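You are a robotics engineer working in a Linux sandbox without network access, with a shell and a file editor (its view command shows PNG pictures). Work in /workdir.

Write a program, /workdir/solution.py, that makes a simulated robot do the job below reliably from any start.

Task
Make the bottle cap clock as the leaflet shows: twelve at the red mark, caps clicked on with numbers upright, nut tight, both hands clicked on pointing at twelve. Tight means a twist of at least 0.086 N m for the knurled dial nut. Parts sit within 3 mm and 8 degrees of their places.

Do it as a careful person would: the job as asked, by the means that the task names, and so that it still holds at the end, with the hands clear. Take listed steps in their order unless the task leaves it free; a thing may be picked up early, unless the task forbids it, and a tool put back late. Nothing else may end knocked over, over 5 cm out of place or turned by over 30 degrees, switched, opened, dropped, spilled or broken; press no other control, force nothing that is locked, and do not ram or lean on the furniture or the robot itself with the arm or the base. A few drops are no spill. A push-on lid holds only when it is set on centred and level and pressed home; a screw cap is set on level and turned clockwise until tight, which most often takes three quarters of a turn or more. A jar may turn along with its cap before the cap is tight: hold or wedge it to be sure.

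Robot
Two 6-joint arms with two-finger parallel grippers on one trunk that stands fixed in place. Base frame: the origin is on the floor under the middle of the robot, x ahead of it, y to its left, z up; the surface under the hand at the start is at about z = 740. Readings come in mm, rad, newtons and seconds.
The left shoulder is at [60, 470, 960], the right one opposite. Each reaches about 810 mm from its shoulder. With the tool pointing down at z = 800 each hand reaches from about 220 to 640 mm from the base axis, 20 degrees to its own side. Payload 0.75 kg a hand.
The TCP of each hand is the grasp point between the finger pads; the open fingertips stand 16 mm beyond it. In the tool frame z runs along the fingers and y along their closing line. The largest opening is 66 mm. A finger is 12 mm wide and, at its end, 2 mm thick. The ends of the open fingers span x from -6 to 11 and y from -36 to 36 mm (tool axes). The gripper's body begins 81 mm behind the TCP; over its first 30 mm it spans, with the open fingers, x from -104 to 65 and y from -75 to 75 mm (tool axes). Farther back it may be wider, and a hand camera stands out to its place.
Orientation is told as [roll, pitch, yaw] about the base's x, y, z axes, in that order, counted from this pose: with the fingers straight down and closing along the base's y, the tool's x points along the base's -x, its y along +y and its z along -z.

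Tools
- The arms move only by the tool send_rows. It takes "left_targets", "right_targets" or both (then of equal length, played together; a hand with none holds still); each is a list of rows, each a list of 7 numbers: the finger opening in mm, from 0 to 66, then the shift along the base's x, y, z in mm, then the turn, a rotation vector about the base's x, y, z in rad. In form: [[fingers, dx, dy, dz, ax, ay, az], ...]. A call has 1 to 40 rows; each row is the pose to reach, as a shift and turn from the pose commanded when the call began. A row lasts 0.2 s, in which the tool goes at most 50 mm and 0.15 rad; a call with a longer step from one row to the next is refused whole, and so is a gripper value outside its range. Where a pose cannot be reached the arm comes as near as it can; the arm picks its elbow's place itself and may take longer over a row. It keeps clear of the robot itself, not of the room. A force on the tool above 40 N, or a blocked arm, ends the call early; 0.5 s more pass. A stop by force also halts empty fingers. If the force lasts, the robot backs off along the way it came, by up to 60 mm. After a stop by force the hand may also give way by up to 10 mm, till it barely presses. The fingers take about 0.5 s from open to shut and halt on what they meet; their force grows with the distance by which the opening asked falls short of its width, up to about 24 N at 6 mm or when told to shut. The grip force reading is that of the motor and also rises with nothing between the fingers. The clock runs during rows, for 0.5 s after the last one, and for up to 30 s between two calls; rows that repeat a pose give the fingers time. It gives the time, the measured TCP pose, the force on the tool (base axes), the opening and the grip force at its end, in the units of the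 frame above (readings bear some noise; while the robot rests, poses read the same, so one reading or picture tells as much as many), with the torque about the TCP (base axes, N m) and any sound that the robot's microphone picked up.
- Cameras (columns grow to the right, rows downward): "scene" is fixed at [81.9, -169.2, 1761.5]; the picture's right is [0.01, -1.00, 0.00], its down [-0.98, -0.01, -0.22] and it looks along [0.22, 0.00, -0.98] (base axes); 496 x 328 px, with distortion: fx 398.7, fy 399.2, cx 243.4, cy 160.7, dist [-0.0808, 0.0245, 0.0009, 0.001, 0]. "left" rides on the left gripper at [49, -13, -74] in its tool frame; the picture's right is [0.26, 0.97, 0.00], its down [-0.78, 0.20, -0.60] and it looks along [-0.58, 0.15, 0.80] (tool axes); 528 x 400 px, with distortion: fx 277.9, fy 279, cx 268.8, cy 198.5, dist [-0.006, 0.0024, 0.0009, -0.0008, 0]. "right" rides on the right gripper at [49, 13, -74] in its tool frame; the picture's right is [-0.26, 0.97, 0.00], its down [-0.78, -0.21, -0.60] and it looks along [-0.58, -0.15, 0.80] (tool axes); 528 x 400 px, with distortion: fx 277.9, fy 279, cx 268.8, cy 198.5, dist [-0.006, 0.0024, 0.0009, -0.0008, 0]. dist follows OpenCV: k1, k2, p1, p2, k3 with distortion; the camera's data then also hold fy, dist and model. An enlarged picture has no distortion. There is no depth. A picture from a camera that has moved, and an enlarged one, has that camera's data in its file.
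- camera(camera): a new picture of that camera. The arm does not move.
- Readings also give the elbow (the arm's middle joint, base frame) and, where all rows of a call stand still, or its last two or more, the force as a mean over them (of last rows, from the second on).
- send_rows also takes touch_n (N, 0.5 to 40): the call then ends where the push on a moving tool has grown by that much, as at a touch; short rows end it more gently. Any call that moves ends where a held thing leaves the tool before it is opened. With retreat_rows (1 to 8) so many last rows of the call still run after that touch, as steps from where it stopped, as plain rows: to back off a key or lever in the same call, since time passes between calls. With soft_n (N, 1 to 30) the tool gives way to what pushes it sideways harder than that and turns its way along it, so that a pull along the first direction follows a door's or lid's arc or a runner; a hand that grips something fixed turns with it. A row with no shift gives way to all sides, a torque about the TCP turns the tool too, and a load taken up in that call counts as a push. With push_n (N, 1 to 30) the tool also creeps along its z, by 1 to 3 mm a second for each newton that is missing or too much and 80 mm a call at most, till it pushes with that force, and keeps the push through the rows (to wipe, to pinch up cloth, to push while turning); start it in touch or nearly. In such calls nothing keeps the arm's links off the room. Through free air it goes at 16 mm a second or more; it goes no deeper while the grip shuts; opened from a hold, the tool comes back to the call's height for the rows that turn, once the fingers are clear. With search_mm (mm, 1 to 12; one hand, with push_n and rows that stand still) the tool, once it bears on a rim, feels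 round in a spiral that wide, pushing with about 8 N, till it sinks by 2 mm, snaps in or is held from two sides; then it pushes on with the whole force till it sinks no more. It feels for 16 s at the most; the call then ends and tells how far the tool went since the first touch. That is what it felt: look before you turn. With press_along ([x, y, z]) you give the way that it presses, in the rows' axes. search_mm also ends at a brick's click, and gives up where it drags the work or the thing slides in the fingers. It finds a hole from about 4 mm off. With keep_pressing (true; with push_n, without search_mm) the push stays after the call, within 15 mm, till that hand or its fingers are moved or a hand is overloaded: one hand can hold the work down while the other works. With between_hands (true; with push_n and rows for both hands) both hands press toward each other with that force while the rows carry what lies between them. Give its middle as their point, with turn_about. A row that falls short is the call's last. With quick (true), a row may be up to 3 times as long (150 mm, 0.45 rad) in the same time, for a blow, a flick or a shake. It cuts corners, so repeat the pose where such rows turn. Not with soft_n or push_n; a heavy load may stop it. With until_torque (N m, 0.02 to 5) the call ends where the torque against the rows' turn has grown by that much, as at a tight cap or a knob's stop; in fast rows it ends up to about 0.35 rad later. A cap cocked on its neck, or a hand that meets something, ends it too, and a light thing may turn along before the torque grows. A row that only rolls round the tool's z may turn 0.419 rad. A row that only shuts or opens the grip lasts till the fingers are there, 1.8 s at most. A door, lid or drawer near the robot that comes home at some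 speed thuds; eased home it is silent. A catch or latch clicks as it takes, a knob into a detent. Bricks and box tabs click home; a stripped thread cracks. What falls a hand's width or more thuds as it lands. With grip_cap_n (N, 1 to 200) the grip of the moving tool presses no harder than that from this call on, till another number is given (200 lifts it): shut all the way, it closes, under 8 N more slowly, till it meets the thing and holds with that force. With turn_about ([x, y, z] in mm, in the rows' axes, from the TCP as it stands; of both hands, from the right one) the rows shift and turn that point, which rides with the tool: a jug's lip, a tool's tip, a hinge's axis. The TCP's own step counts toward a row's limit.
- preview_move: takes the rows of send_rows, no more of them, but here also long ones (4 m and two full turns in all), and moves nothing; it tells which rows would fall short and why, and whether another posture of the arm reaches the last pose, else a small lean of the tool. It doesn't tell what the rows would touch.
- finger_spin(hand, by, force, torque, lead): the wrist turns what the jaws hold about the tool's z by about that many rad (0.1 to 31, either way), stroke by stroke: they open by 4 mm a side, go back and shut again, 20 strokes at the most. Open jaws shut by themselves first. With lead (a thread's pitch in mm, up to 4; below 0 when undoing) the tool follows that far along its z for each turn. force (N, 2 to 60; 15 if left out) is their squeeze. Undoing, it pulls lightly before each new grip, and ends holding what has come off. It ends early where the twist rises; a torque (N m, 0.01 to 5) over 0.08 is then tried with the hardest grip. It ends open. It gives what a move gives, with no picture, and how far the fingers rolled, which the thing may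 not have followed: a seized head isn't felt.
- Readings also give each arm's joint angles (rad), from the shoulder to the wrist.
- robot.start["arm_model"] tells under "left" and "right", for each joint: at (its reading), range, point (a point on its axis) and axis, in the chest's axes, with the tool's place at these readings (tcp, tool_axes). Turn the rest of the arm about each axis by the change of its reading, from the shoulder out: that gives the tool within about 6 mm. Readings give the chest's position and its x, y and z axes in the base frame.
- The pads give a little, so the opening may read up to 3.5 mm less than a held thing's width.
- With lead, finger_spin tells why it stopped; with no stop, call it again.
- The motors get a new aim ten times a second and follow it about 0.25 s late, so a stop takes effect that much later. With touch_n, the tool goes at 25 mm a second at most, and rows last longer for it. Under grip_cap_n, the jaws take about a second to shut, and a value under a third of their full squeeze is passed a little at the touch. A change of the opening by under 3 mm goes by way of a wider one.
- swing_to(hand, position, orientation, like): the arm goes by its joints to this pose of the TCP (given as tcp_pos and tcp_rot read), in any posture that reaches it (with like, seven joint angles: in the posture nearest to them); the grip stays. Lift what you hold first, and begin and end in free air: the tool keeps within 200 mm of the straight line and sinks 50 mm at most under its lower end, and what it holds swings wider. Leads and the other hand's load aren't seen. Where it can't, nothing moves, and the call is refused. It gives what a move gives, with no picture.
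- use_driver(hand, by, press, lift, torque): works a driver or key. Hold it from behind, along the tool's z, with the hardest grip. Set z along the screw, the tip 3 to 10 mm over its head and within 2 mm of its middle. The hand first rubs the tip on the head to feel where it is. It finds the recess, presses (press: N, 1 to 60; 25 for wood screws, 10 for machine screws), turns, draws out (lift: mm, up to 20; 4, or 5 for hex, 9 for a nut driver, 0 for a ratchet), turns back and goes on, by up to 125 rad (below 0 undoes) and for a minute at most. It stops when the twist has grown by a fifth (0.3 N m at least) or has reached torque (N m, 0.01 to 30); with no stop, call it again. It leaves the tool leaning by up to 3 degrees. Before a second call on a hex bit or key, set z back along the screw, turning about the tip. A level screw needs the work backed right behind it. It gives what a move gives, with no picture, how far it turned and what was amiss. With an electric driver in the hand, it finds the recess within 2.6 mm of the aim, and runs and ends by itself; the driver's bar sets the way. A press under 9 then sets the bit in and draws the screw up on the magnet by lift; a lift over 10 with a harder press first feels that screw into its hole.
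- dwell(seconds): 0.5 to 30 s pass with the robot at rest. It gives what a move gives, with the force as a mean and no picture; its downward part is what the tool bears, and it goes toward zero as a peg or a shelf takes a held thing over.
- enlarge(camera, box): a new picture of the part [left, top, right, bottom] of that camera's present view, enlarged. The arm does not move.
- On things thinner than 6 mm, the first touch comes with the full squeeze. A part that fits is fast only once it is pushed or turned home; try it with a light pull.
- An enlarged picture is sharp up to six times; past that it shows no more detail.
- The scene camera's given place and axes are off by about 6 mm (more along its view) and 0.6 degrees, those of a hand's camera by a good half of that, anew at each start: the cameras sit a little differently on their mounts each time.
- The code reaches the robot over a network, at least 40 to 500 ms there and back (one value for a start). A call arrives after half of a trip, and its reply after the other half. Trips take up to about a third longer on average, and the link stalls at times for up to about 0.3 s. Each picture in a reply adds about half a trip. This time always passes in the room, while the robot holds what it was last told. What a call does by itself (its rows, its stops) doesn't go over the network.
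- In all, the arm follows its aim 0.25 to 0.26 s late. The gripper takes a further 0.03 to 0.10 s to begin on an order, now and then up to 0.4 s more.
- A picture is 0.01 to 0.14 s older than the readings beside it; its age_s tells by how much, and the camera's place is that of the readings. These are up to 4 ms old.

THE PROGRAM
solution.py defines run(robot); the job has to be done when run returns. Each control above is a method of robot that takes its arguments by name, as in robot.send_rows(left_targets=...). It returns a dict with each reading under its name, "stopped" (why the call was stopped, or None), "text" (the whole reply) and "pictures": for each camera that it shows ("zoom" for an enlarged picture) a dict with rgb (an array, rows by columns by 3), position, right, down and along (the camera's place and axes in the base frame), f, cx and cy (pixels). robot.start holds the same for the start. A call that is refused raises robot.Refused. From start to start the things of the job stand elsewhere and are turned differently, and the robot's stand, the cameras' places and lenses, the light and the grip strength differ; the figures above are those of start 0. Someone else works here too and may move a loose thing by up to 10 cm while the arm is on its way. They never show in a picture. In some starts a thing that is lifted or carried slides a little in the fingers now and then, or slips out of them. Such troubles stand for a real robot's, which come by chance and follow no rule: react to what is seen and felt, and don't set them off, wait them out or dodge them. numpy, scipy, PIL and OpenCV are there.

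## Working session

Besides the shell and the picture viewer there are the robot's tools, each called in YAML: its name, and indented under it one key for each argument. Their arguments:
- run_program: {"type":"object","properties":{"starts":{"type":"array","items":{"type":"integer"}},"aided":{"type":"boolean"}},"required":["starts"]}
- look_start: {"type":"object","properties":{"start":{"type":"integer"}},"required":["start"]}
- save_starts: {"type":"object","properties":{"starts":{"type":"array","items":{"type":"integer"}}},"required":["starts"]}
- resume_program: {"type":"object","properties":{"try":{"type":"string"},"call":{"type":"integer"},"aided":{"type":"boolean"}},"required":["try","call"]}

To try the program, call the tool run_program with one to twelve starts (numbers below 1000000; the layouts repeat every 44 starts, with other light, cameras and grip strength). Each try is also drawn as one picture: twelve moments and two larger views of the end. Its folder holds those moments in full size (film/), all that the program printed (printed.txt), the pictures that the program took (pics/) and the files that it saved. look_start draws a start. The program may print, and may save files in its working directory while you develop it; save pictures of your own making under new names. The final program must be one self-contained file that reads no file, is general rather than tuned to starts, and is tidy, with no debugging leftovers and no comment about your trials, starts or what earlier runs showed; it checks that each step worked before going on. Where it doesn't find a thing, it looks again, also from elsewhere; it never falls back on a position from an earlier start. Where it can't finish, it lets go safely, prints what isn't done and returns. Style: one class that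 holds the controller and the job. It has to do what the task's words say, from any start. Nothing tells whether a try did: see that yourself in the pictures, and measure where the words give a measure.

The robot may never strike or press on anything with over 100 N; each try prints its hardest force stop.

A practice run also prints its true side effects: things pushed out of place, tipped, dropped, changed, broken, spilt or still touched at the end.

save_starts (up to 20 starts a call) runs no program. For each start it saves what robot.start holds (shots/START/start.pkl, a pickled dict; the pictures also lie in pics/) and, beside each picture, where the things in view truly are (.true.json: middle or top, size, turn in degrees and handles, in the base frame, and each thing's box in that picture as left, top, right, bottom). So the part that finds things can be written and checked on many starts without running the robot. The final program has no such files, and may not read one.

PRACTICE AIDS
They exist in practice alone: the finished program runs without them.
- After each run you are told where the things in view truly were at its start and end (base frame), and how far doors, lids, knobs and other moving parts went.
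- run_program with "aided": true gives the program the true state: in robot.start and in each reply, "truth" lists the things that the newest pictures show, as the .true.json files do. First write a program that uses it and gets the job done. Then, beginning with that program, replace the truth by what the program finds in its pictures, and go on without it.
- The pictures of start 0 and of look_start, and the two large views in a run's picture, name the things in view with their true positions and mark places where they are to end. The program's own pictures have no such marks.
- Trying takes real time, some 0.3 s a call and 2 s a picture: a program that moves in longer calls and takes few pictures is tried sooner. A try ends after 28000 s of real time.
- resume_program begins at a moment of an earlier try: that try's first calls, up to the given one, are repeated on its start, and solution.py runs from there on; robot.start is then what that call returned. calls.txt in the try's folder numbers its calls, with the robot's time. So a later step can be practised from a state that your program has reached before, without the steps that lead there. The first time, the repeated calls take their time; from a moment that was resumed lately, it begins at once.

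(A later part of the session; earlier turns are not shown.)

run_program:
  starts: [2]

```text
start 2: the program ran to its end; ended at 0 s after 3 calls; force stops 0; side effects: none; picture: runs/005_start2/film.png
truly, at the start (base frame, mm): clock dial middle [459.0, -7.0, 773.0], turned -90.0 degrees; brass washer middle [439.0, 298.0, 758.0], turned 90.0 degrees; number one cap middle [454.0, -179.0, 760.0], turned -70.0 degrees; number two cap middle [524.0, 164.0, 760.0], turned -125.0 degrees; number three cap middle [454.0, -244.0, 760.0], turned -82.0 degrees; number four cap middle [384.0, 165.0, 760.0], turned -35.0 degrees; number five cap middle [524.0, 229.0, 760.0], turned -105.0 degrees; number six cap middle [524.0, -180.0, 760.0], turned -60.0 degrees; number seven cap middle [384.0, 230.0, 760.0], turned -150.0 degrees; number eight cap middle [524.0, -245.0, 760.0], turned -78.0 degrees; number nine cap middle [454.0, 165.0, 760.0], turned -115.0 degrees; number ten cap middle [384.0, -179.0, 760.0], turned -50.0 degrees; number eleven cap middle [384.0, -244.0, 760.0], turned -98.0 degrees; number twelve cap middle [454.0, 230.0, 760.0], turned -135.0 degrees; knurled dial nut middle [509.0, 297.0, 758.0], turned 90.0 degrees; hour hand middle [410.0, -312.0, 760.0], turned -90.0 degrees
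truly, at the end (base frame, mm): clock dial middle [459.0, -7.0, 773.0], turned -90.0 degrees; brass washer middle [439.0, 298.0, 758.0], turned 90.0 degrees; number one cap middle [454.0, -179.0, 760.0], turned -70.0 degrees; number two cap middle [524.0, 164.0, 760.0], turned -125.0 degrees; number three cap middle [454.0, -244.0, 760.0], turned -82.0 degrees; number four cap middle [384.0, 165.0, 760.0], turned -35.0 degrees; number five cap middle [524.0, 229.0, 760.0], turned -105.0 degrees; number six cap middle [524.0, -180.0, 760.0], turned -60.0 degrees; number seven cap middle [384.0, 230.0, 760.0], turned -150.0 degrees; number eight cap middle [524.0, -245.0, 760.0], turned -78.0 degrees; number nine cap middle [454.0, 165.0, 760.0], turned -115.0 degrees; number ten cap middle [384.0, -179.0, 760.0], turned -50.0 degrees; number eleven cap middle [384.0, -244.0, 760.0], turned -98.0 degrees; number twelve cap middle [454.0, 230.0, 760.0], turned -135.0 degrees; knurled dial nut middle [509.0, 297.0, 758.0], turned 90.0 degrees; hour hand middle [410.0, -312.0, 760.0], turned -90.0 degrees
['Refused', '_answer', '_n', 'start']
dict_keys(['stopped', 'text', '2.42 times; it has an f, cx and cy of its own', 'pictures']) 2.42 times; it has an f, cx and cy of its own {'position': array([ 146.3,  658.1, 1393.5]), 'right': array([-0.8712, -0.491 ,  0.    ]), 'down': array([-0.2979,  0.5286, -0.7949]), 'along': array([ 0.3903, -0.6925, -0.6067]), 'f': 930.3, 'cx': 641.2, 'cy': 226.7, 'age_s': 0.053, 'rgb': (324, 496, 3)}
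```

```bash
cd /workdir; ls -R runs/005_start2 | head -40; cat runs/005_start2/calls.txt; python3 -c "
import cv2,glob,numpy as np
f=sorted(glob.glob('runs/005_start2/pics/*zoom*.png')); print(f)
ims=[cv2.imread(x) for x in f]; print([i.shape for i in ims])
cv2.imwrite('v/a.png',np.vstack([cv2.resize(i,(992,int(i.shape[0]*992/i.shape[1])),interpolation=cv2.INTER_CUBIC) for i in ims[1:]]))"
```

```text
runs/005_start2:
calls.txt
film
film.png
pics
printed.txt
solution.py

runs/005_start2/film:
00_0s.png
01_0s.png
02_0s.png
03_0s.png
04_0s.png
05_0s.png
06_0s.png
07_0s.png
08_0s.png
09_0s.png
10_0s.png
11_0s.png

runs/005_start2/pics:
000_left.json
000_left.png
000_right.json
000_right.png
000_scene.json
000_scene.png
001_zoom.json
001_zoom.png
002_zoom.json
002_zoom.png
003_zoom.json
003_zoom.png
1 0.1 s enlarge
2 0.2 s enlarge
3 0.3 s enlarge
['runs/005_start2/pics/001_zoom.png', 'runs/005_start2/pics/002_zoom.png', 'runs/005_start2/pics/003_zoom.png']
[(324, 496, 3), (324, 496, 3), (324, 496, 3)]
```

View /workdir/v/a.png

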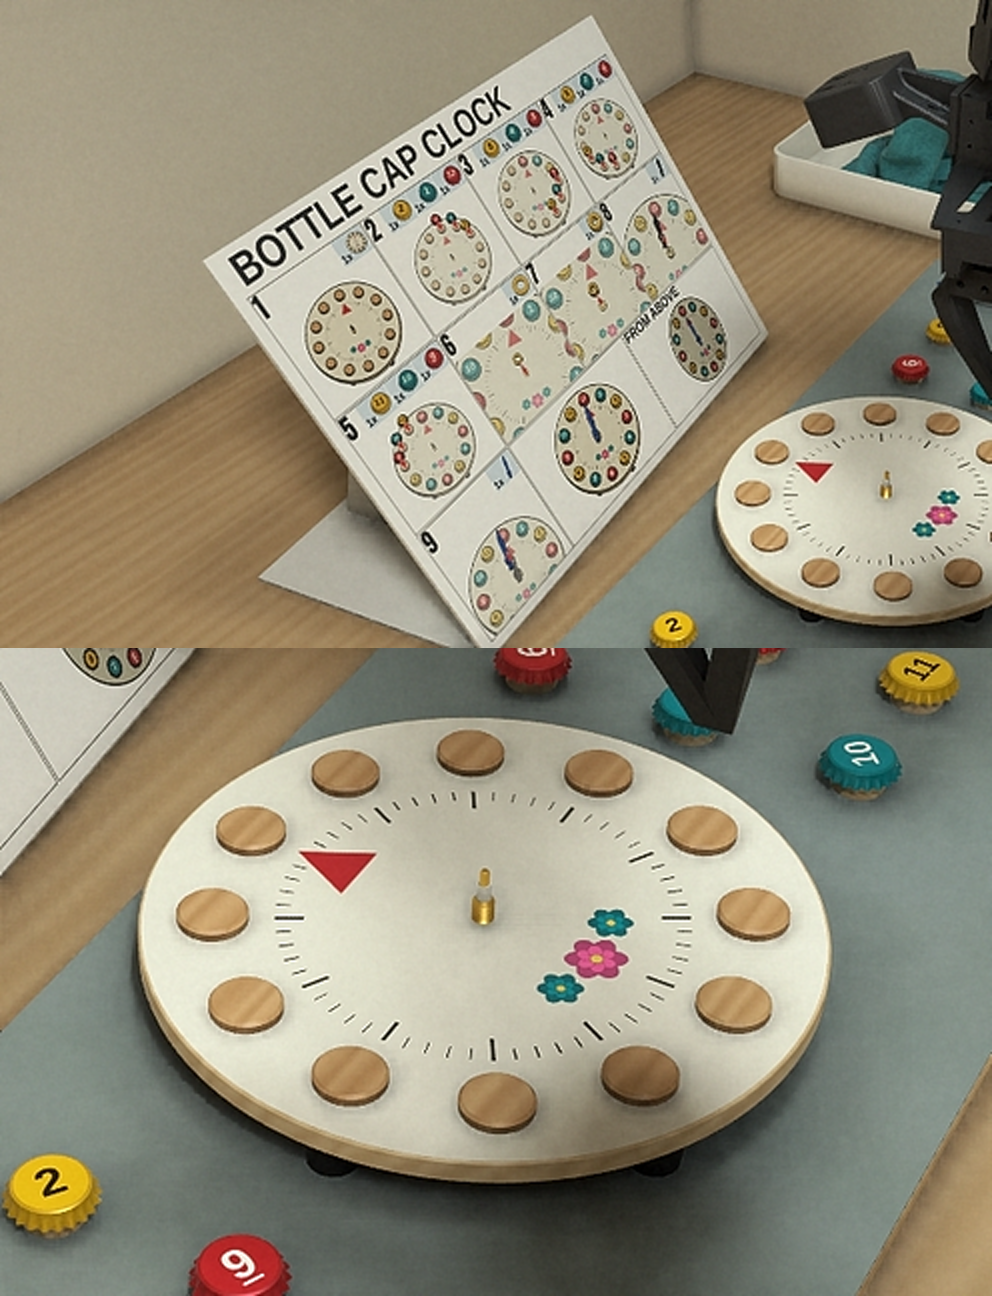

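```bash
cd /workdir; cat > solution.py <<'E'
import numpy as np, cv2
def run(robot):
    p=robot.start['pictures']['scene']
    th={}
    for t in robot.start['truth'] if isinstance(robot.start['truth'],list) else robot.start['truth'].get('things',[]): th[t['name']]=t
    print(type(robot.start['truth']), list(th))
    def pr(X):
        d=np.array(X)-p['position']; z=d@p['along']; x,y=d@p['right']/z,d@p['down']/z; r=x*x+y*y; k=1+p['dist'][0]*r+p['dist'][1]*r*r
        return p['cx']+p['f']*x*k,p['cy']+p['f']*y*k
    def z(X,w=41):
        u,v=pr(X); u=np.clip(u,w,495-w); v=np.clip(v,w*.66,327-w*.66)
        robot.enlarge(camera='scene',box=[int(u-w),int(v-w*.66),int(u+w),int(v+w*.66)])
    c=np.array(th['clock dial']['centre'])
    z(c); z(c+[15,305,-15]); z(c+[-50,-305,-15]); z(c+[55,-305,-15]); z(c+[-70,205,-15]); z(c+[0,100,-5])
    for dy in (110,0,-110):
      for dx,dz in ((290,160),(240,90),(190,20)):
        z(c+[dx,dy,dz],60)
E
```

```text
(no output)
```

run_program:
  starts: [7,8]
  aided: true

```text
start 7: the program ran to its end; ended at 2 s after 15 calls; force stops 0; side effects: none; picture: runs/006_start7/film.png
truly, at the start (base frame, mm): clock dial middle [462.0, -25.0, 773.0], turned -89.0 degrees; brass washer middle [436.0, 280.0, 758.0], turned 91.0 degrees; number one cap middle [460.0, -197.0, 760.0], turned -69.0 degrees; number two cap middle [524.0, 149.0, 760.0], turned -124.0 degrees; number three cap middle [461.0, -262.0, 760.0], turned -81.0 degrees; number four cap middle [384.0, 146.0, 760.0], turned -34.0 degrees; number five cap middle [522.0, 214.0, 760.0], turned -104.0 degrees; number six cap middle [530.0, -195.0, 760.0], turned -59.0 degrees; number seven cap middle [382.0, 211.0, 760.0], turned -149.0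 degrees; number eight cap middle [531.0, -260.0, 760.0], turned -77.0 degrees; number nine cap middle [454.0, 147.0, 760.0], turned -114.0 degrees; number ten cap middle [390.0, -198.0, 760.0], turned -49.0 degrees; number eleven cap middle [391.0, -263.0, 760.0], turned -97.0 degrees; number twelve cap middle [452.0, 212.0, 760.0], turned -134.0 degrees; knurled dial nut middle [506.0, 281.0, 758.0], turned 91.0 degrees; hour hand middle [419.0, -330.0, 760.0], turned -89.0 degrees
truly, at the end (base frame, mm): clock dial middle [462.0, -25.0, 773.0], turned -89.0 degrees; brass washer middle [436.0, 280.0, 758.0], turned 91.0 degrees; number one cap middle [460.0, -197.0, 760.0], turned -69.0 degrees; number two cap middle [524.0, 149.0, 760.0], turned -124.0 degrees; number three cap middle [461.0, -262.0, 760.0], turned -81.0 degrees; number four cap middle [384.0, 146.0, 760.0], turned -34.0 degrees; number five cap middle [522.0, 214.0, 760.0], turned -104.0 degrees; number six cap middle [530.0, -195.0, 760.0], turned -59.0 degrees; number seven cap middle [382.0, 211.0, 760.0], turned -149.0 degrees; number eight cap middle [531.0, -260.0, 760.0], turned -77.0 degrees; number nine cap middle [454.0, 147.0, 760.0], turned -114.0 degrees; number ten cap middle [390.0, -198.0, 760.0], turned -49.0 degrees; number eleven cap middle [391.0, -263.0, 760.0], turned -97.0 degrees; number twelve cap middle [452.0, 212.0, 760.0], turned -134.0 degrees; knurled dial nut middle [506.0, 281.0, 758.0], turned 91.0 degrees; hour hand middle [419.0, -330.0, 760.0], turned -89.0 degrees
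<class 'list'> ['clock dial', 'brass washer', 'number one cap', 'number two cap', 'number three cap', 'number four cap', 'number five cap', 'number six cap', 'number seven cap', 'number eight cap', 'number nine cap', 'number ten cap', 'number eleven cap', 'number twelve cap', 'knurled dial nut', 'hour hand']

start 8: the program ran to its end; ended at 2 s after 15 calls; force stops 0; side effects: none; picture: runs/006_start8/film.png
truly, at the start (base frame, mm): clock dial middle [414.0, -10.0, 773.0], turned -91.0 degrees; brass washer middle [399.0, 295.0, 758.0], turned 89.0 degrees; number one cap middle [406.0, -182.0, 760.0], turned -71.0 degrees; number two cap middle [482.0, 161.0, 760.0], turned -126.0 degrees; number three cap middle [405.0, -247.0, 760.0], turned -83.0 degrees; number four cap middle [342.0, 163.0, 760.0], turned -36.0 degrees; number five cap middle [483.0, 226.0, 760.0], turned -106.0 degrees; number six cap middle [476.0, -183.0, 760.0], turned -61.0 degrees; number seven cap middle [343.0, 228.0, 760.0], turned -151.0 degrees; number eight cap middle [475.0, -248.0, 760.0], turned -79.0 degrees; number nine cap middle [412.0, 162.0, 760.0], turned -116.0 degrees; number ten cap middle [336.0, -181.0, 760.0], turned -51.0 degrees; number eleven cap middle [335.0, -246.0, 760.0], turned -99.0 degrees; number twelve cap middle [413.0, 227.0, 760.0], turned -136.0 degrees; knurled dial nut middle [469.0, 294.0, 758.0], turned 89.0 degrees; hour hand middle [360.0, -314.0, 760.0], turned -91.0 degrees
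truly, at the end (base frame, mm): clock dial middle [414.0, -10.0, 773.0], turned -91.0 degrees; brass washer middle [399.0, 295.0, 758.0], turned 89.0 degrees; number one cap middle [406.0, -182.0, 760.0], turned -71.0 degrees; number two cap middle [482.0, 161.0, 760.0], turned -126.0 degrees; number three cap middle [405.0, -247.0, 760.0], turned -83.0 degrees; number four cap middle [342.0, 163.0, 760.0], turned -36.0 degrees; number five cap middle [483.0, 226.0, 760.0], turned -106.0 degrees; number six cap middle [476.0, -183.0, 760.0], turned -61.0 degrees; number seven cap middle [343.0, 228.0, 760.0], turned -151.0 degrees; number eight cap middle [475.0, -248.0, 760.0], turned -79.0 degrees; number nine cap middle [412.0, 162.0, 760.0], turned -116.0 degrees; number ten cap middle [336.0, -181.0, 760.0], turned -51.0 degrees; number eleven cap middle [335.0, -246.0, 760.0], turned -99.0 degrees; number twelve cap middle [413.0, 227.0, 760.0], turned -136.0 degrees; knurled dial nut middle [469.0, 294.0, 758.0], turned 89.0 degrees; hour hand middle [360.0, -314.0, 760.0], turned -91.0 degrees
<class 'list'> ['clock dial', 'brass washer', 'number one cap', 'number two cap', 'number three cap', 'number four cap', 'number five cap', 'number six cap', 'number seven cap', 'number eight cap', 'number nine cap', 'number ten cap', 'number eleven cap', 'number twelve cap', 'knurled dial nut', 'hour hand']
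```

```bash
cd /workdir; cat > mont.py <<'E'
import cv2,glob,sys,numpy as np
def mont(fs,cols,out='v/a.png',w=496,label=True):
    ims=[]
    for f in fs:
        i=cv2.imread(f) if isinstance(f,str) else f.copy()
        i=cv2.resize(i,(w,int(i.shape[0]*w/i.shape[1])),interpolation=cv2.INTER_AREA if w<i.shape[1] else cv2.INTER_CUBIC)
        if label and isinstance(f,str): cv2.putText(i,f.split('/')[-1][:-4],(3,12),0,.4,(0,255,0),1)
        ims.append(i)
    h=max(i.shape[0] for i in ims)
    ims=[np.pad(i,((0,h-i.shape[0]),(0,0),(0,0))) for i in ims]
    while len(ims)%cols: ims.append(np.zeros_like(ims[0]))
    cv2.imwrite(out,np.vstack([np.hstack(ims[r:r+cols]) for r in range(0,len(ims),cols)]))
if __name__=='__main__':
    cols=int(sys.argv[1]); w=int(sys.argv[2]); mont(sys.argv[3:],cols,w=w)
E
python3 mont.py 3 496 runs/006_start7/pics/00[1-6]_zoom.png runs/006_start8/pics/00[1-6]_zoom.png; cp v/a.png v/b.png;  python3 mont.py 3 496 runs/006_start7/pics/{007,010,013,008,011,014,009,012,015}_zoom.png
```

```text
(no output)
```

View /workdir/v/b.png

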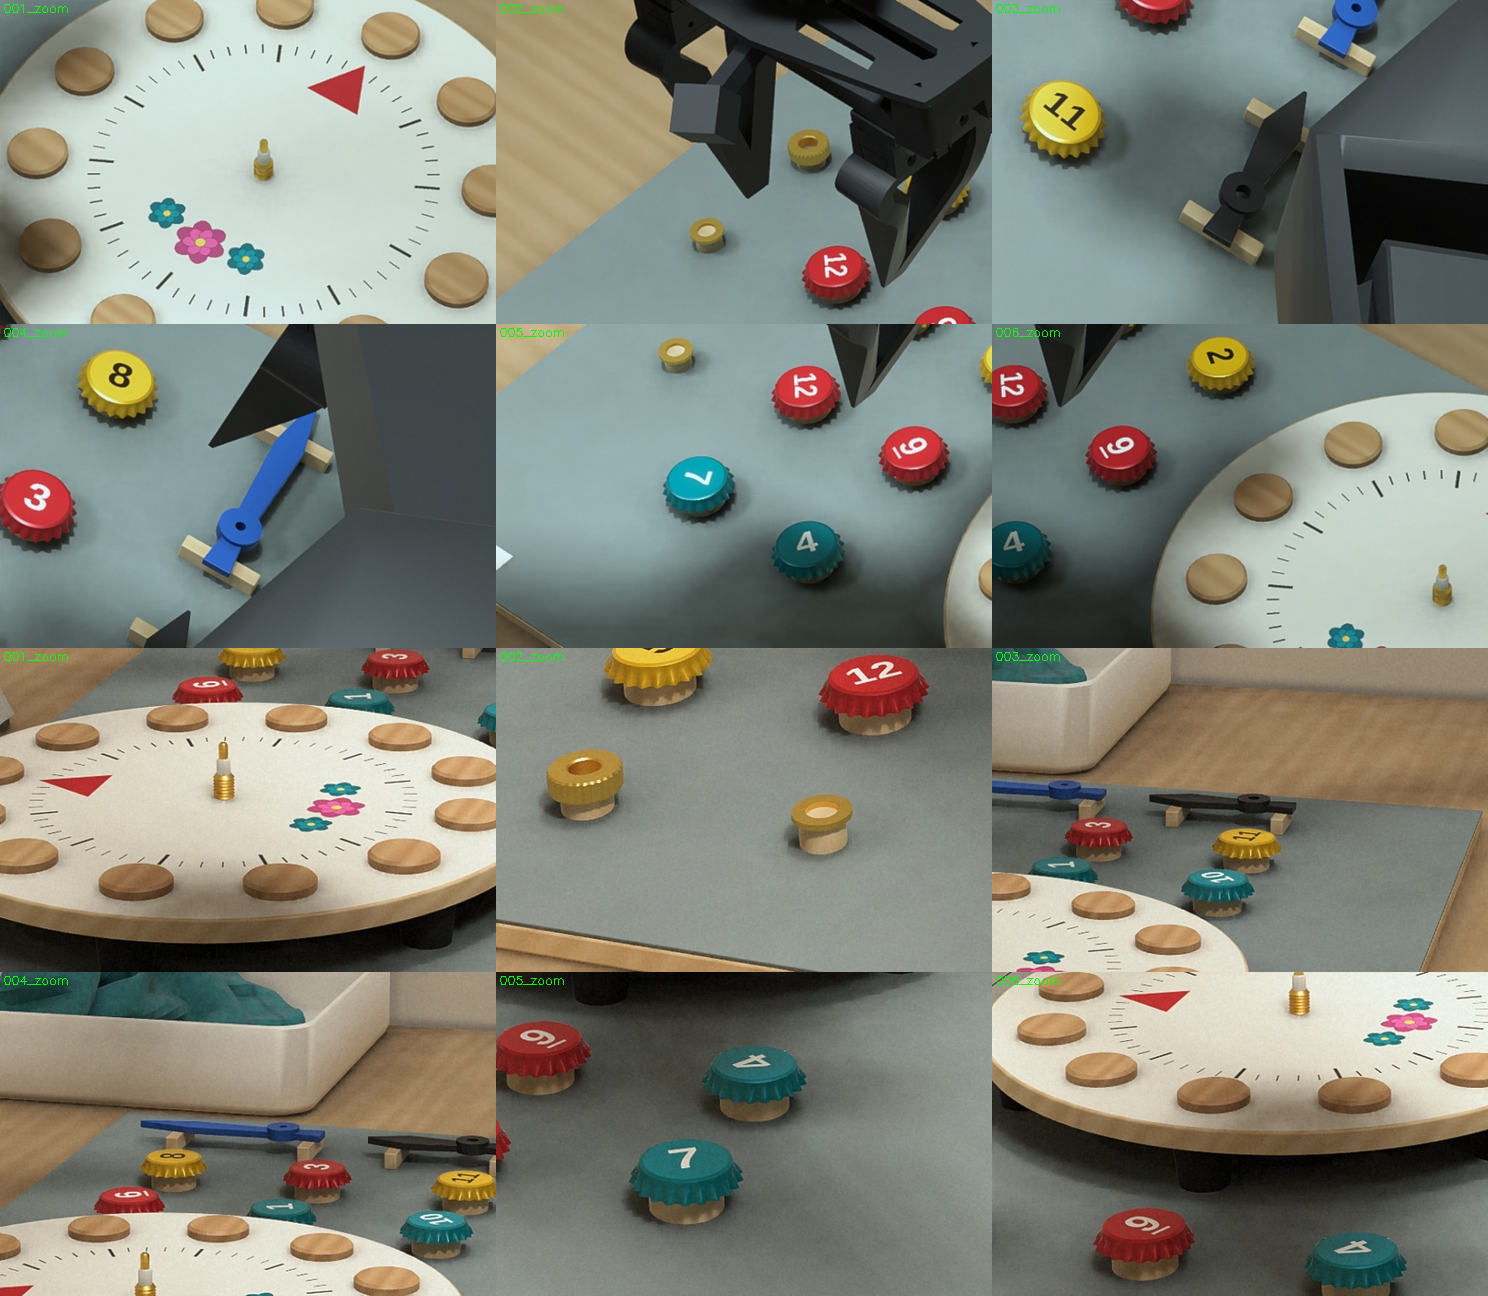

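View /workdir/v/a.png

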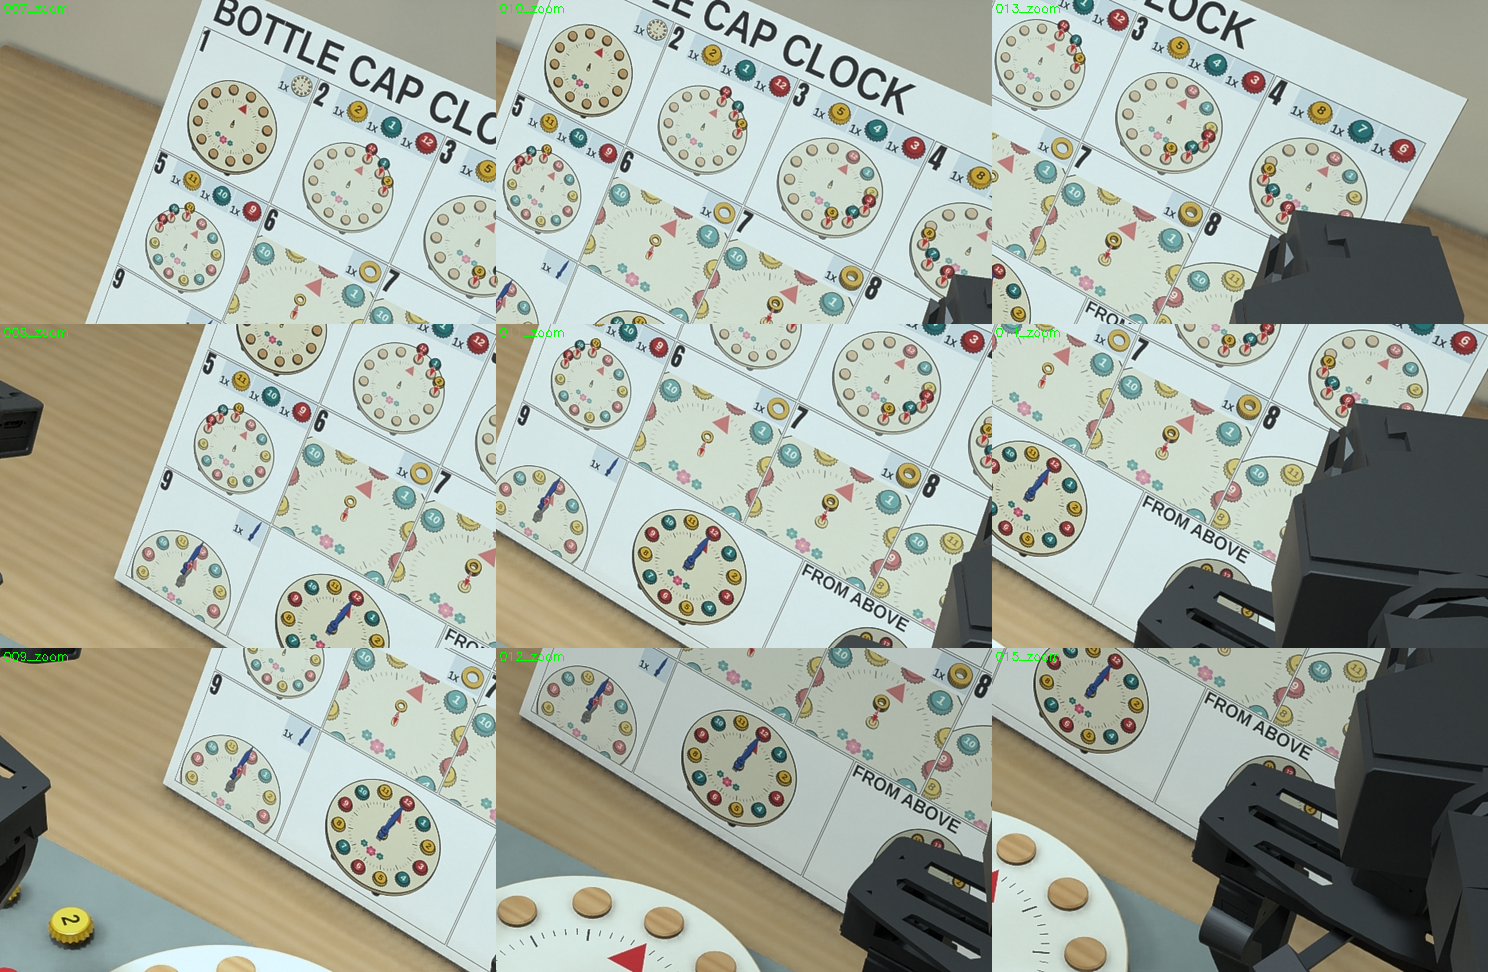

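```bash
cd /workdir; cat > solution.py <<'E'
import numpy as np, cv2, time, pickle, os
from scipy.spatial.transform import Rotation as Rot
def run(robot):
    print(os.getcwd(), os.listdir('.'))
    t=time.time()
    r=robot.send_rows(left_targets=[[66,0,30*i,0,0,0,0] for i in range(1,7)])
    print(time.time()-t, r['text'], list(r['pictures']), list(r)); t=time.time()
    def show(tag,r):
        nonlocal t
        print(tag, round(time.time()-t,1), r['time'], r['right_tcp_pos'], r['right_tcp_rot'], r['right_contact_force'], r['right_gripper_width'], list(r.get('pictures',{})), r['stopped']); t=time.time()
    r=robot.send_rows(right_targets=[[66,5*i,25*i,-15*i,0,0,0] for i in range(1,10)]); show('go',r)
    r=robot.dwell(seconds=1); show('dwell',r); print(r['text'])
    r=robot.preview_move(right_targets=[[66,150,100,-50,0,0,0]]); print(r); t=time.time()
    r=robot.camera(camera='right'); print(r['text'], time.time()-t); t=time.time()
    for d in ([1,0,0],)*6+([-1,0,0],)*6+([0,1,0],)*6+([0,0,-1],)*4+([0,0,1],)*6:
        r=robot.send_rows(right_targets=[[66,*d,0,0,0]]); show(str(d),r)
    r=robot.send_rows(right_targets=[[30,0,0,0,0,0,0]]); show('30',r)
    r=robot.enlarge(camera='right',box=[180,80,380,230])
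    r=robot.send_rows(right_targets=[[0,0,0,0,0,0,0]]); show('0',r)
    r=robot.enlarge(camera='right',box=[200,80,340,190])
E
```

```text
(no output)
```

run_program:
  starts: [7]

```text
start 7: the program ran to its end; ended at 31 s after 37 calls; force stops 0; side effects: none; picture: runs/007_start7/film.png
truly, at the start (base frame, mm): clock dial middle [462.0, -25.0, 773.0], turned -89.0 degrees; brass washer middle [436.0, 280.0, 758.0], turned 91.0 degrees; number one cap middle [460.0, -197.0, 760.0], turned -69.0 degrees; number two cap middle [524.0, 149.0, 760.0], turned -124.0 degrees; number three cap middle [461.0, -262.0, 760.0], turned -81.0 degrees; number four cap middle [384.0, 146.0, 760.0], turned -34.0 degrees; number five cap middle [522.0, 214.0, 760.0], turned -104.0 degrees; number six cap middle [530.0, -195.0, 760.0], turned -59.0 degrees; number seven cap middle [382.0, 211.0, 760.0], turned -149.0 degrees; number eight cap middle [531.0, -260.0, 760.0], turned -77.0 degrees; number nine cap middle [454.0, 147.0, 760.0], turned -114.0 degrees; number ten cap middle [390.0, -198.0, 760.0], turned -49.0 degrees; number eleven cap middle [391.0, -263.0, 760.0], turned -97.0 degrees; number twelve cap middle [452.0, 212.0, 760.0], turned -134.0 degrees; knurled dial nut middle [506.0, 281.0, 758.0], turned 91.0 degrees; hour hand middle [419.0, -330.0, 760.0], turned -89.0 degrees
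truly, at the end (base frame, mm): clock dial middle [411.0, 8.0, 773.0], turned -88.0 degrees; brass washer middle [436.0, 280.0, 758.0], turned 91.0 degrees; number one cap middle [460.0, -197.0, 760.0], turned -69.0 degrees; number two cap middle [524.0, 149.0, 760.0], turned -124.0 degrees; number three cap middle [461.0, -262.0, 760.0], turned -81.0 degrees; number four cap middle [384.0, 146.0, 760.0], turned -34.0 degrees; number five cap middle [522.0, 214.0, 760.0], turned -104.0 degrees; number seven cap middle [382.0, 211.0, 760.0], turned -149.0 degrees; number nine cap middle [454.0, 147.0, 760.0], turned -114.0 degrees; number ten cap middle [390.0, -198.0, 760.0], turned -49.0 degrees; number twelve cap middle [452.0, 212.0, 760.0], turned -134.0 degrees; knurled dial nut middle [506.0, 281.0, 758.0], turned 91.0 degrees; hour hand middle [419.0, -330.0, 760.0], turned -89.0 degrees; minute hand middle [525.0, -328.0, 760.0], turned -89.0 degrees; clock project board middle [442.0, -25.0, 751.0], turned -89.0 degrees; clock leaflet middle [764.0, -19.0, 873.0], turned -96.0 degrees
.2] [-0.019, 0.021, 0.005] [-5.7, -5.4, 0.3] 65.9 [] None
[1, 0, 0] 0.9 10.2 [424.4, -73.3, 854.4] [-0.019, 0.021, 0.005] [-4.4, -5.2, 0.3] 65.9 [] None
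[1, 0, 0] 0.9 11.0 [424.9, -72.9, 854.8] [-0.019, 0.021, 0.005] [-5.8, -4.4, 0.1] 65.9 [] None
[-1, 0, 0] 1.5 11.8 [425.2, -72.8, 854.1] [-0.019, 0.021, 0.005] [-2.1, -3.1, 0.5] 65.9 [] None
[-1, 0, 0] 0.9 12.6 [425.5, -72.6, 854.1] [-0.019, 0.021, 0.005] [-0.1, -1.1, 0.0] 65.9 [] None
[-1, 0, 0] 1.0 13.5 [425.7, -72.4, 854.0] [-0.017, 0.019, 0.003] [1.0, 1.8, 0.7] 65.9 [] None
[-1, 0, 0] 1.0 14.3 [426.0, -72.3, 853.7] [-0.015, 0.019, 0.003] [3.4, 1.4, 0.8] 65.9 [] None
[-1, 0, 0] 1.0 15.1 [425.0, -73.3, 851.7] [-0.019, 0.021, 0.004] [3.0, 4.6, 0.1] 65.9 [] None
[-1, 0, 0] 0.9 15.9 [424.0, -74.2, 849.4] [-0.023, 0.024, 0.003] [3.9, 2.9, -0.2] 65.9 [] None
[0, 1, 0] 1.0 16.7 [423.5, -74.7, 849.4] [-0.024, 0.026, 0.004] [-2.0, -1.1, -0.6] 65.9 [] None
[0, 1, 0] 1.4 17.5 [423.2, -75.1, 849.6] [-0.026, 0.028, 0.002] [-1.9, -2.5, -0.3] 65.9 [] None
[0, 1, 0] 1.1 18.4 [423.7, -74.6, 850.5] [-0.024, 0.026, 0.002] [-3.1, -5.0, -0.4] 65.9 [] None
[0, 1, 0] 0.9 19.2 [424.6, -73.1, 853.2] [-0.021, 0.023, 0.001] [-3.5, -4.5, 0.9] 65.9 [] None
[0, 1, 0] 1.1 20.0 [424.9, -72.6, 854.1] [-0.019, 0.023, 0.001] [-4.3, -4.7, -0.4] 65.9 [] None
[0, 1, 0] 0.9 20.8 [424.6, -70.7, 854.6] [-0.019, 0.021, 0.002] [-4.4, -6.2, -1.0] 65.9 [] None
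[0, 0, -1] 0.9 21.6 [424.5, -70.5, 854.6] [-0.019, 0.021, 0.002] [-3.5, -3.8, -0.2] 65.9 [] None
[0, 0, -1] 0.9 22.4 [424.9, -70.2, 854.6] [-0.017, 0.019, 0.002] [-2.8, -3.6, 0.7] 65.9 [] None
[0, 0, -1] 1.4 23.2 [425.7, -69.4, 854.0] [-0.016, 0.014, 0.0] [0.3, -0.8, 1.3] 65.9 [] None
[0, 0, -1] 0.9 24.1 [425.6, -69.3, 853.9] [-0.016, 0.012, 0.0] [-1.2, -1.3, 0.4] 65.9 [] None
[0, 0, 1] 1.0 24.9 [425.5, -69.2, 853.8] [-0.016, 0.012, 0.0] [-0.8, -1.1, 1.0] 65.9 [] None
[0, 0, 1] 0.9 25.7 [425.5, -69.2, 853.7] [-0.016, 0.012, 0.0] [-1.3, -1.9, 0.2] 65.9 [] None
[0, 0, 1] 0.9 26.5 [425.3, -69.3, 853.6] [-0.017, 0.014, 0.0] [-1.3, -1.6, 0.7] 65.9 [] None
[0, 0, 1] 0.9 27.3 [425.0, -69.4, 853.4] [-0.017, 0.014, 0.0] [-0.5, -1.6, 1.3] 65.9 [] None
[0, 0, 1] 0.9 28.1 [424.8, -69.5, 853.4] [-0.019, 0.016, 0.0] [0.0, -0.1, -0.3] 65.9 [] None
[0, 0, 1] 1.6 28.9 [424.1, -69.9, 853.3] [-0.023, 0.019, 0.0] [-2.0, -2.7, -0.9] 65.9 [] None
30 1.3 29.9 [423.8, -69.6, 853.3] [-0.021, 0.019, 0.0] [0.3, 0.6, 0.7] 29.9 [] None
0 2.6 31.1 [424.1, -70.2, 853.3] [-0.024, 0.017, 0.0] [-1.2, -1.3, -0.2] 0.0 [] None
```

```bash
cd /workdir; ls runs/007*/pics | head -30;  ls runs/007*/pics | wc
```

```text
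000_left.json
000_left.png
000_right.json
000_right.png
000_scene.json
000_scene.png
006_right.json
006_right.png
040_zoom.json
040_zoom.png
042_zoom.json
042_zoom.png
     12      12     168
```

```bash
cd /workdir; head -60 runs/007*/printed.txt | cut -c1-700 | grep -v "^left_\|^chest"; python3 mont.py 3 528 runs/007*/pics/{006_right,040_zoom,042_zoom}.png; cat runs/007*/pics/040_zoom.json; cat runs/007*/calls.txt | head
```

```text
/workdir/runs/007_start7 ['.link', 'solution.py', 'printed.txt', 'pics']
2.3530936241149902 time: 1.8
right_tcp_pos: [378.4, -296.5, 993.5]
right_tcp_rot: [-0.011, 0.019, 0.003]
right_contact_force: [-0.7, 0.7, -0.4]
right_torque: [-0.02, -0.07, 0.04]
right_gripper_width: 65.9
right_gripper_force: 0.0
right_joint angles: [0.499, 0.049, 0.0, 1.737, 0.0, 1.381, 0.496]
right_elbow: [125.1, -435.2, 1257.0]
left joints allow a turn about the tool's z of: [3.665, -2.269]
go 3.9 4.2 [422.5, -75.4, 854.6] [-0.019, 0.023, 0.005] [-4.5, -4.9, -0.6] 65.9 [] None
dwell 2.5 5.8 [423.2, -74.7, 854.5] [-0.019, 0.021, 0.005] [-4.2, -4.3, 0.3] 65.9 [] None
time: 5.8
right_tcp_pos: [423.2, -74.7, 854.5]
right_tcp_rot: [-0.019, 0.021, 0.005]
right_contact_force: [-4.2, -4.3, 0.3]
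right_mean force: [-4.27, -5.08, 0.06]
right_torque: [0.03, -0.03, 0.06]
right_gripper_width: 65.9
right_gripper_force: 0.0
right_joint angles: [0.826, 0.777, 0.0, 1.058, 0.003, 1.337, 0.82]
right_elbow: [231.1, -283.9, 1132.1]
{'stopped': None, 'text': 'right hand would fall short: row 1 (row 1: joint 2 at its end (1 is at the shoulder); short by 126.0 mm and 0.0 rad; no clear posture reaches the last pose from here)', 'right hand would fall short': 'row 1 (row 1: joint 2 at its end (1 is at the shoulder); short by 126.0 mm and 0.0 rad; no clear posture reaches the last pose from here)', 'pictures': {}}
taken 1.516371726989746
[1, 0, 0] 1.0 6.9 [423.2, -74.6, 854.1] [-0.019, 0.023, 0.005] [-4.3, -4.9, 0.6] 65.9 [] None
[1, 0, 0] 0.9 7.7 [423.7, -74.0, 854.8] [-0.019, 0.023, 0.005] [-5.1, -5.3, -0.1] 65.9 [] None
[1, 0, 0] 0.9 8.5 [423.8, -73.9, 854.8] [-0.019, 0.021, 0.005] [-4.9, -4.5, -0.2] 65.9 [] None
[1, 0, 0] 1.0 9.3 [424.2, -73.5, 855.2] [-0.019, 0.021, 0.005] [-5.7, -5.4, 0.3] 65.9 [] None
[1, 0, 0] 0.9 10.2 [424.4, -73.3, 854.4] [-0.019, 0.021, 0.005] [-4.4, -5.2, 0.3] 65.9 [] None
[1, 0, 0] 0.9 11.0 [424.9, -72.9, 854.8] [-0.019, 0.021, 0.005] [-5.8, -4.4, 0.1] 65.9 [] None
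[-1, 0, 0] 1.5 11.8 [425.2, -72.8, 854.1] [-0.019, 0.021, 0.005] [-2.1, -3.1, 0.5] 65.9 [] None
[-1, 0, 0] 0.9 12.6 [425.5, -72.6, 854.1] [-0.019, 0.021, 0.005] [-0.1, -1.1, 0.0] 65.9 [] None
[-1, 0, 0] 1.0 13.5 [425.7, -72.4, 854.0] [-0.017, 0.019, 0.003] [1.0, 1.8, 0.7] 65.9 [] None
[-1, 0, 0] 1.0 14.3 [426.0, -72.3, 853.7] [-0.015, 0.019, 0.003] [3.4, 1.4, 0.8] 65.9 [] None
[-1, 0, 0] 1.0 15.1 [425.0, -73.3, 851.7] [-0.019, 0.021, 0.004] [3.0, 4.6, 0.1] 65.9 [] None
[-1, 0, 0] 0.9 15.9 [424.0, -74.2, 849.4] [-0.023, 0.024, 0.003] [3.9, 2.9, -0.2] 65.9 [] None
[0, 1, 0] 1.0 16.7 [423.5, -74.7, 849.4] [-0.024, 0.026, 0.004] [-2.0, -1.1, -0.6] 65.9 [] None
[0, 1, 0] 1.4 17.5 [423.2, -75.1, 849.6] [-0.026, 0.028, 0.002] [-1.9, -2.5, -0.3] 65.9 [] None
{"position": [376.8, -54.6, 928.8], "right": [0.254, 0.9668, -0.0271], "down": [0.7882, -0.1906, 0.5851], "along": [0.5605, -0.17, -0.8105], "f": 731.8, "cx": 234.0, "cy": 314.2, "age_s": 0.046}1 1.8 s send_rows
2 4.2 s send_rows
3 5.8 s dwell
4 5.9 s preview_move
5 6.0 s camera
6 6.9 s send_rows
7 7.7 s send_rows
8 8.5 s send_rows
9 9.3 s send_rows
10 10.2 s send_rows
```

View /workdir/v/a.png

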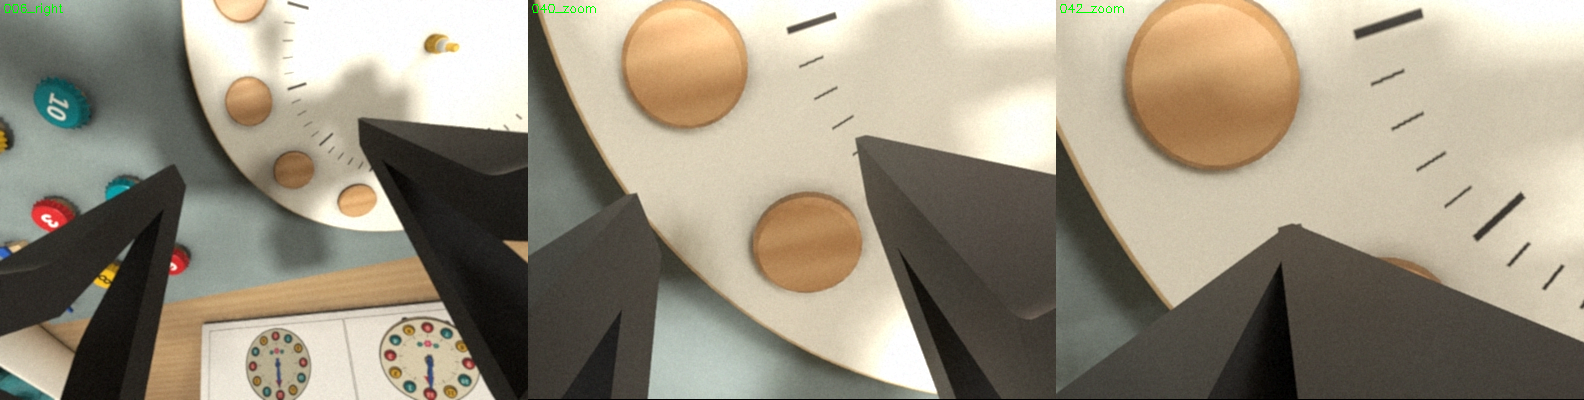

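```bash
cd /workdir; mkdir -p dev; cat > dev/geo.py <<'E'
import numpy as np, cv2, json
def loadpic(f):
    p=json.load(open(f[:-4]+'.json'))
    for k in ('position','right','down','along','dist'):
        if k in p: p[k]=np.array(p[k],float)
    p['rgb']=cv2.imread(f)[...,::-1].copy()
    return p
def proj(p,X):
    d=np.asarray(X,float)-p['position']; z=d@p['along']; x,y=d@p['right']/z,d@p['down']/z
    if 'dist' in p:
        k=p['dist']; r=x*x+y*y; s=1+k[0]*r+k[1]*r*r
        x,y=x*s+2*k[2]*x*y+k[3]*(r+2*x*x), y*s+k[2]*(r+2*y*y)+2*k[3]*x*y
    return np.stack([p['cx']+p['f']*x,p['cy']+p.get('fy',p['f'])*y],-1)
def rect(p,c,z,half,res):
    g=np.arange(-half,half,1/res)
    X,Y=np.meshgrid(-g,-g,indexing='ij')
    uv=proj(p,np.stack([X+c[0],Y+c[1],np.full_like(X,z)],-1)).astype(np.float32)
    return cv2.remap(p['rgb'],uv[...,0],uv[...,1],cv2.INTER_CUBIC)
E
python3 - <<'E'
import sys; sys.path.insert(0,'dev')
from geo import *
p=loadpic('runs/005_start2/pics/003_zoom.png')
im=rect(p,(459,-7),775,135,3.5)[...,::-1].copy()
for k in range(-13,14):
    cv2.line(im,(int((135+k*10)*3.5),0),(int((135+k*10)*3.5),8),(0,0,255)); cv2.line(im,(0,int((135+k*10)*3.5)),(8,int((135+k*10)*3.5)),(0,0,255))
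cv2.imwrite('v/a.png',im)
E
```

```text
(no output)
```

View /workdir/v/a.png

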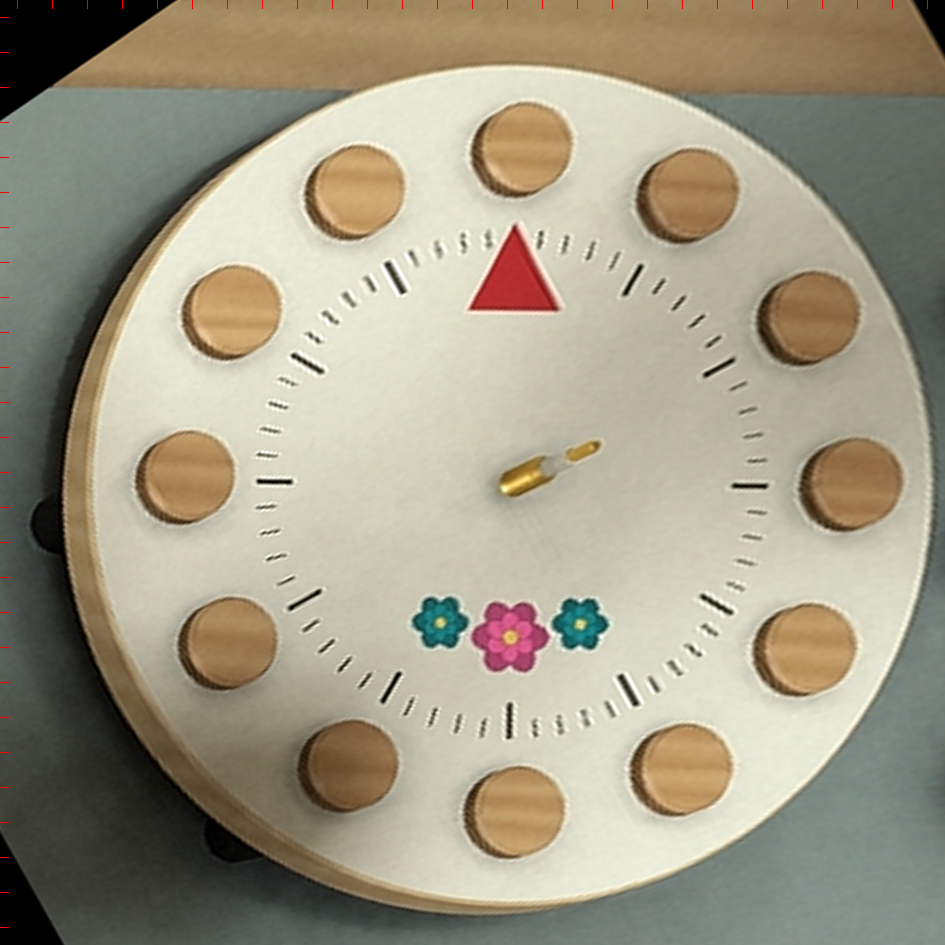

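```bash
cd /workdir; cat > dev/base.py <<'E'
import numpy as np, cv2, time, pickle
from scipy.spatial.transform import Rotation as Rot
J6=[0,1,3,4,5,6]
DOWN=np.diag([-1.,1,-1])
def rv(v): return Rot.from_rotvec(v).as_matrix()
def lg(R): return Rot.from_matrix(R).as_rotvec()
def Rz(a): return rv([0,0,a])
def T(R,p):
    M=np.eye(4); M[:3,:3]=R; M[:3,3]=p; return M
def ortho(R):
    u,_,v=np.linalg.svd(R); return u@v
class Kin:
    def __init__(s,m,chest):
        s.at=np.array(m['at'])[J6]; s.rng=np.array(m['range'])[J6]
        s.pt=np.array(m['point'])[J6]+chest; a=np.array(m['axis'])[J6]; s.ax=a/np.linalg.norm(a,axis=1)[:,None]
        s.T0=T(ortho(np.array(m['tool_axes']).T),np.array(m['tcp'])+chest)
    def fk(s,q,jac=False):
        M=np.eye(4); A=[];P=[]
        for i in range(6):
            A.append(M[:3,:3]@s.ax[i]); P.append(M[:3,:3]@s.pt[i]+M[:3,3])
            R=cv2.Rodrigues(s.ax[i]*(q[i]-s.at[i]))[0]; M=M@T(R,s.pt[i]-R@s.pt[i])
        M=M@s.T0
        if not jac: return M
        A=np.array(A);P=np.array(P)
        return M,np.vstack([np.cross(A,M[:3,3]-P).T,A.T]),P
    def ik(s,M,q):
        q=np.array(q,float); W=np.array([1,1,1,200,200,200.])
        for _ in range(60):
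            F,J,_=s.fk(q,True); e=np.r_[M[:3,3]-F[:3,3],lg(M[:3,:3]@F[:3,:3].T)]*W
            if np.abs(e).max()<1e-3: break
            J=J*W[:,None]; d=np.linalg.solve(J.T@J+1e-2*np.eye(6)*(1+np.abs(e).max()),J.T@e)
            q=np.clip(q+d*min(1,.3/np.abs(d).max()),s.rng[:,0],s.rng[:,1])
        return q,np.abs(e).max()
def pose(r,h): return T(Rot.from_euler('xyz',r[h+'_tcp_rot']).as_matrix()@DOWN,r[h+'_tcp_pos'])
class Ctl:
    def __init__(s,robot):
        s.rb=robot; s.r=robot.start; s.log=[]
        s.kin={h:Kin(s.r['arm_model'][h],np.array([0,0,960.])) for h in ('left','right')}
        s.cmd={h:pose(s.r,h) for h in s.kin}; s.g={h:66 for h in s.kin}
        s.rec('start',s.r)
    def rec(s,tag,r):
        s.log.append(dict(tag=tag,cmd={h:m.copy() for h,m in s.cmd.items()},r={k:v for k,v in r.items() if k!='pictures'},pics=r.get('pictures',{})))
        if 'time' in r: s.r=r
        return r
    def q(s,h): return np.array(s.r[h+'_joint angles'])[J6]
    def rows(s,h,Ms,g=None,tag='',**kw):
        if g is not None: s.g[h]=g
        c=s.cmd[h]
        rows=[[float(s.g[h]),*map(float,M[:3,3]-c[:3,3]),*map(float,lg(M[:3,:3]@c[:3,:3].T))] for M in Ms]
        r=s.rb.send_rows(**{h+'_targets':rows},**kw); s.cmd[h]=Ms[-1].copy()
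        return s.rec(tag,r)
    def go(s,h,M,g=None,tag='',step=40,hold=0,**kw):
        c=s.cmd[h]; d=M[:3,3]-c[:3,3]; w=lg(M[:3,:3]@c[:3,:3].T)
        n=int(max(np.linalg.norm(d)/step,np.linalg.norm(w)/.14))+1
        return s.rows(h,[T(rv(w*k/n)@c[:3,:3],c[:3,3]+d*k/n) for k in range(1,n+1)]+[M]*hold,g,tag,**kw)
    def cam(s,h,tag='cam'): return s.rec(tag,s.rb.camera(camera=h))
    def zoom(s,h,box,tag='zoom'): return s.rec(tag,s.rb.enlarge(camera=h,box=[int(b) for b in box]))
    def save(s): pickle.dump(s.log,open('log.pkl','wb'))
E
cat > dev/e1.py <<'E'
def run(robot):
    c=Ctl(robot); t0=time.time()
    rng=np.random.default_rng(1)
    c.go('left',T(DOWN,[350,300,960]));c.go('right',T(DOWN,[350,-330,960]))
    for h,sg in (('right',-1),('left',1)):
        K=c.kin[h]; S=np.array([60,470*sg,960.])
        c.go(h,T(DOWN,[400,60*sg,920]))
        r=c.cam('scene'); th={t['name']:t for t in r['truth']}; D=np.array(th['clock dial']['centre'])
        if h=='right':
            for k,t in th.items():
                if 'cap' not in k: print(t)
        # hysteresis loops
        q0,_=K.ik(c.cmd[h],c.q(h)); amp=np.array([.02,.02,.03,.08,.08,.08])
        for u in list(np.linspace(0,1,6))+list(np.linspace(1,-1,11))[1:]+list(np.linspace(-1,1,11))[1:]+[0]:
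            c.rows(h,[K.fk(q0+u*amp*[1,1,-1,1,1,1])],tag='loop '+h)
        n=0
        while n<22:
            p=D+[rng.uniform(-90,90),rng.uniform(-90,90),0]; p[2]=rng.uniform(850,910)
            d=p-S; hd=np.arctan2(d[1],d[0])
            tl=rng.uniform(0,.6); td=hd+rng.uniform(-.7,.7); yaw=rng.uniform(-1.2,1.2)+hd*.5
            R=rv(tl*np.array([np.sin(td),-np.cos(td),0]))@Rz(yaw)@DOWN
            M=T(R,p); q,e=K.ik(M,c.q(h))
            cam=p+R@[49,0,-74]; al=R@[-.7,0,.7]; hit=cam+al*(775-cam[2])/al[2]
            al=R@[-.35,0,.93]; hit=cam+al*(775-cam[2])/al[2]
            if e>.01 or q[2]<.4 or np.linalg.norm(hit[:2]-D[:2])>70: continue
            n+=1
            c.go(h,M,tag='go '+h,hold=2); c.cam(h,'cal '+h)
        c.go(h,T(DOWN,[380,300*sg,930]))
        print(h,time.time()-t0,c.r['time'])
    c.save()
E
cat dev/base.py dev/e1.py > solution.py
```

```text
(no output)
```

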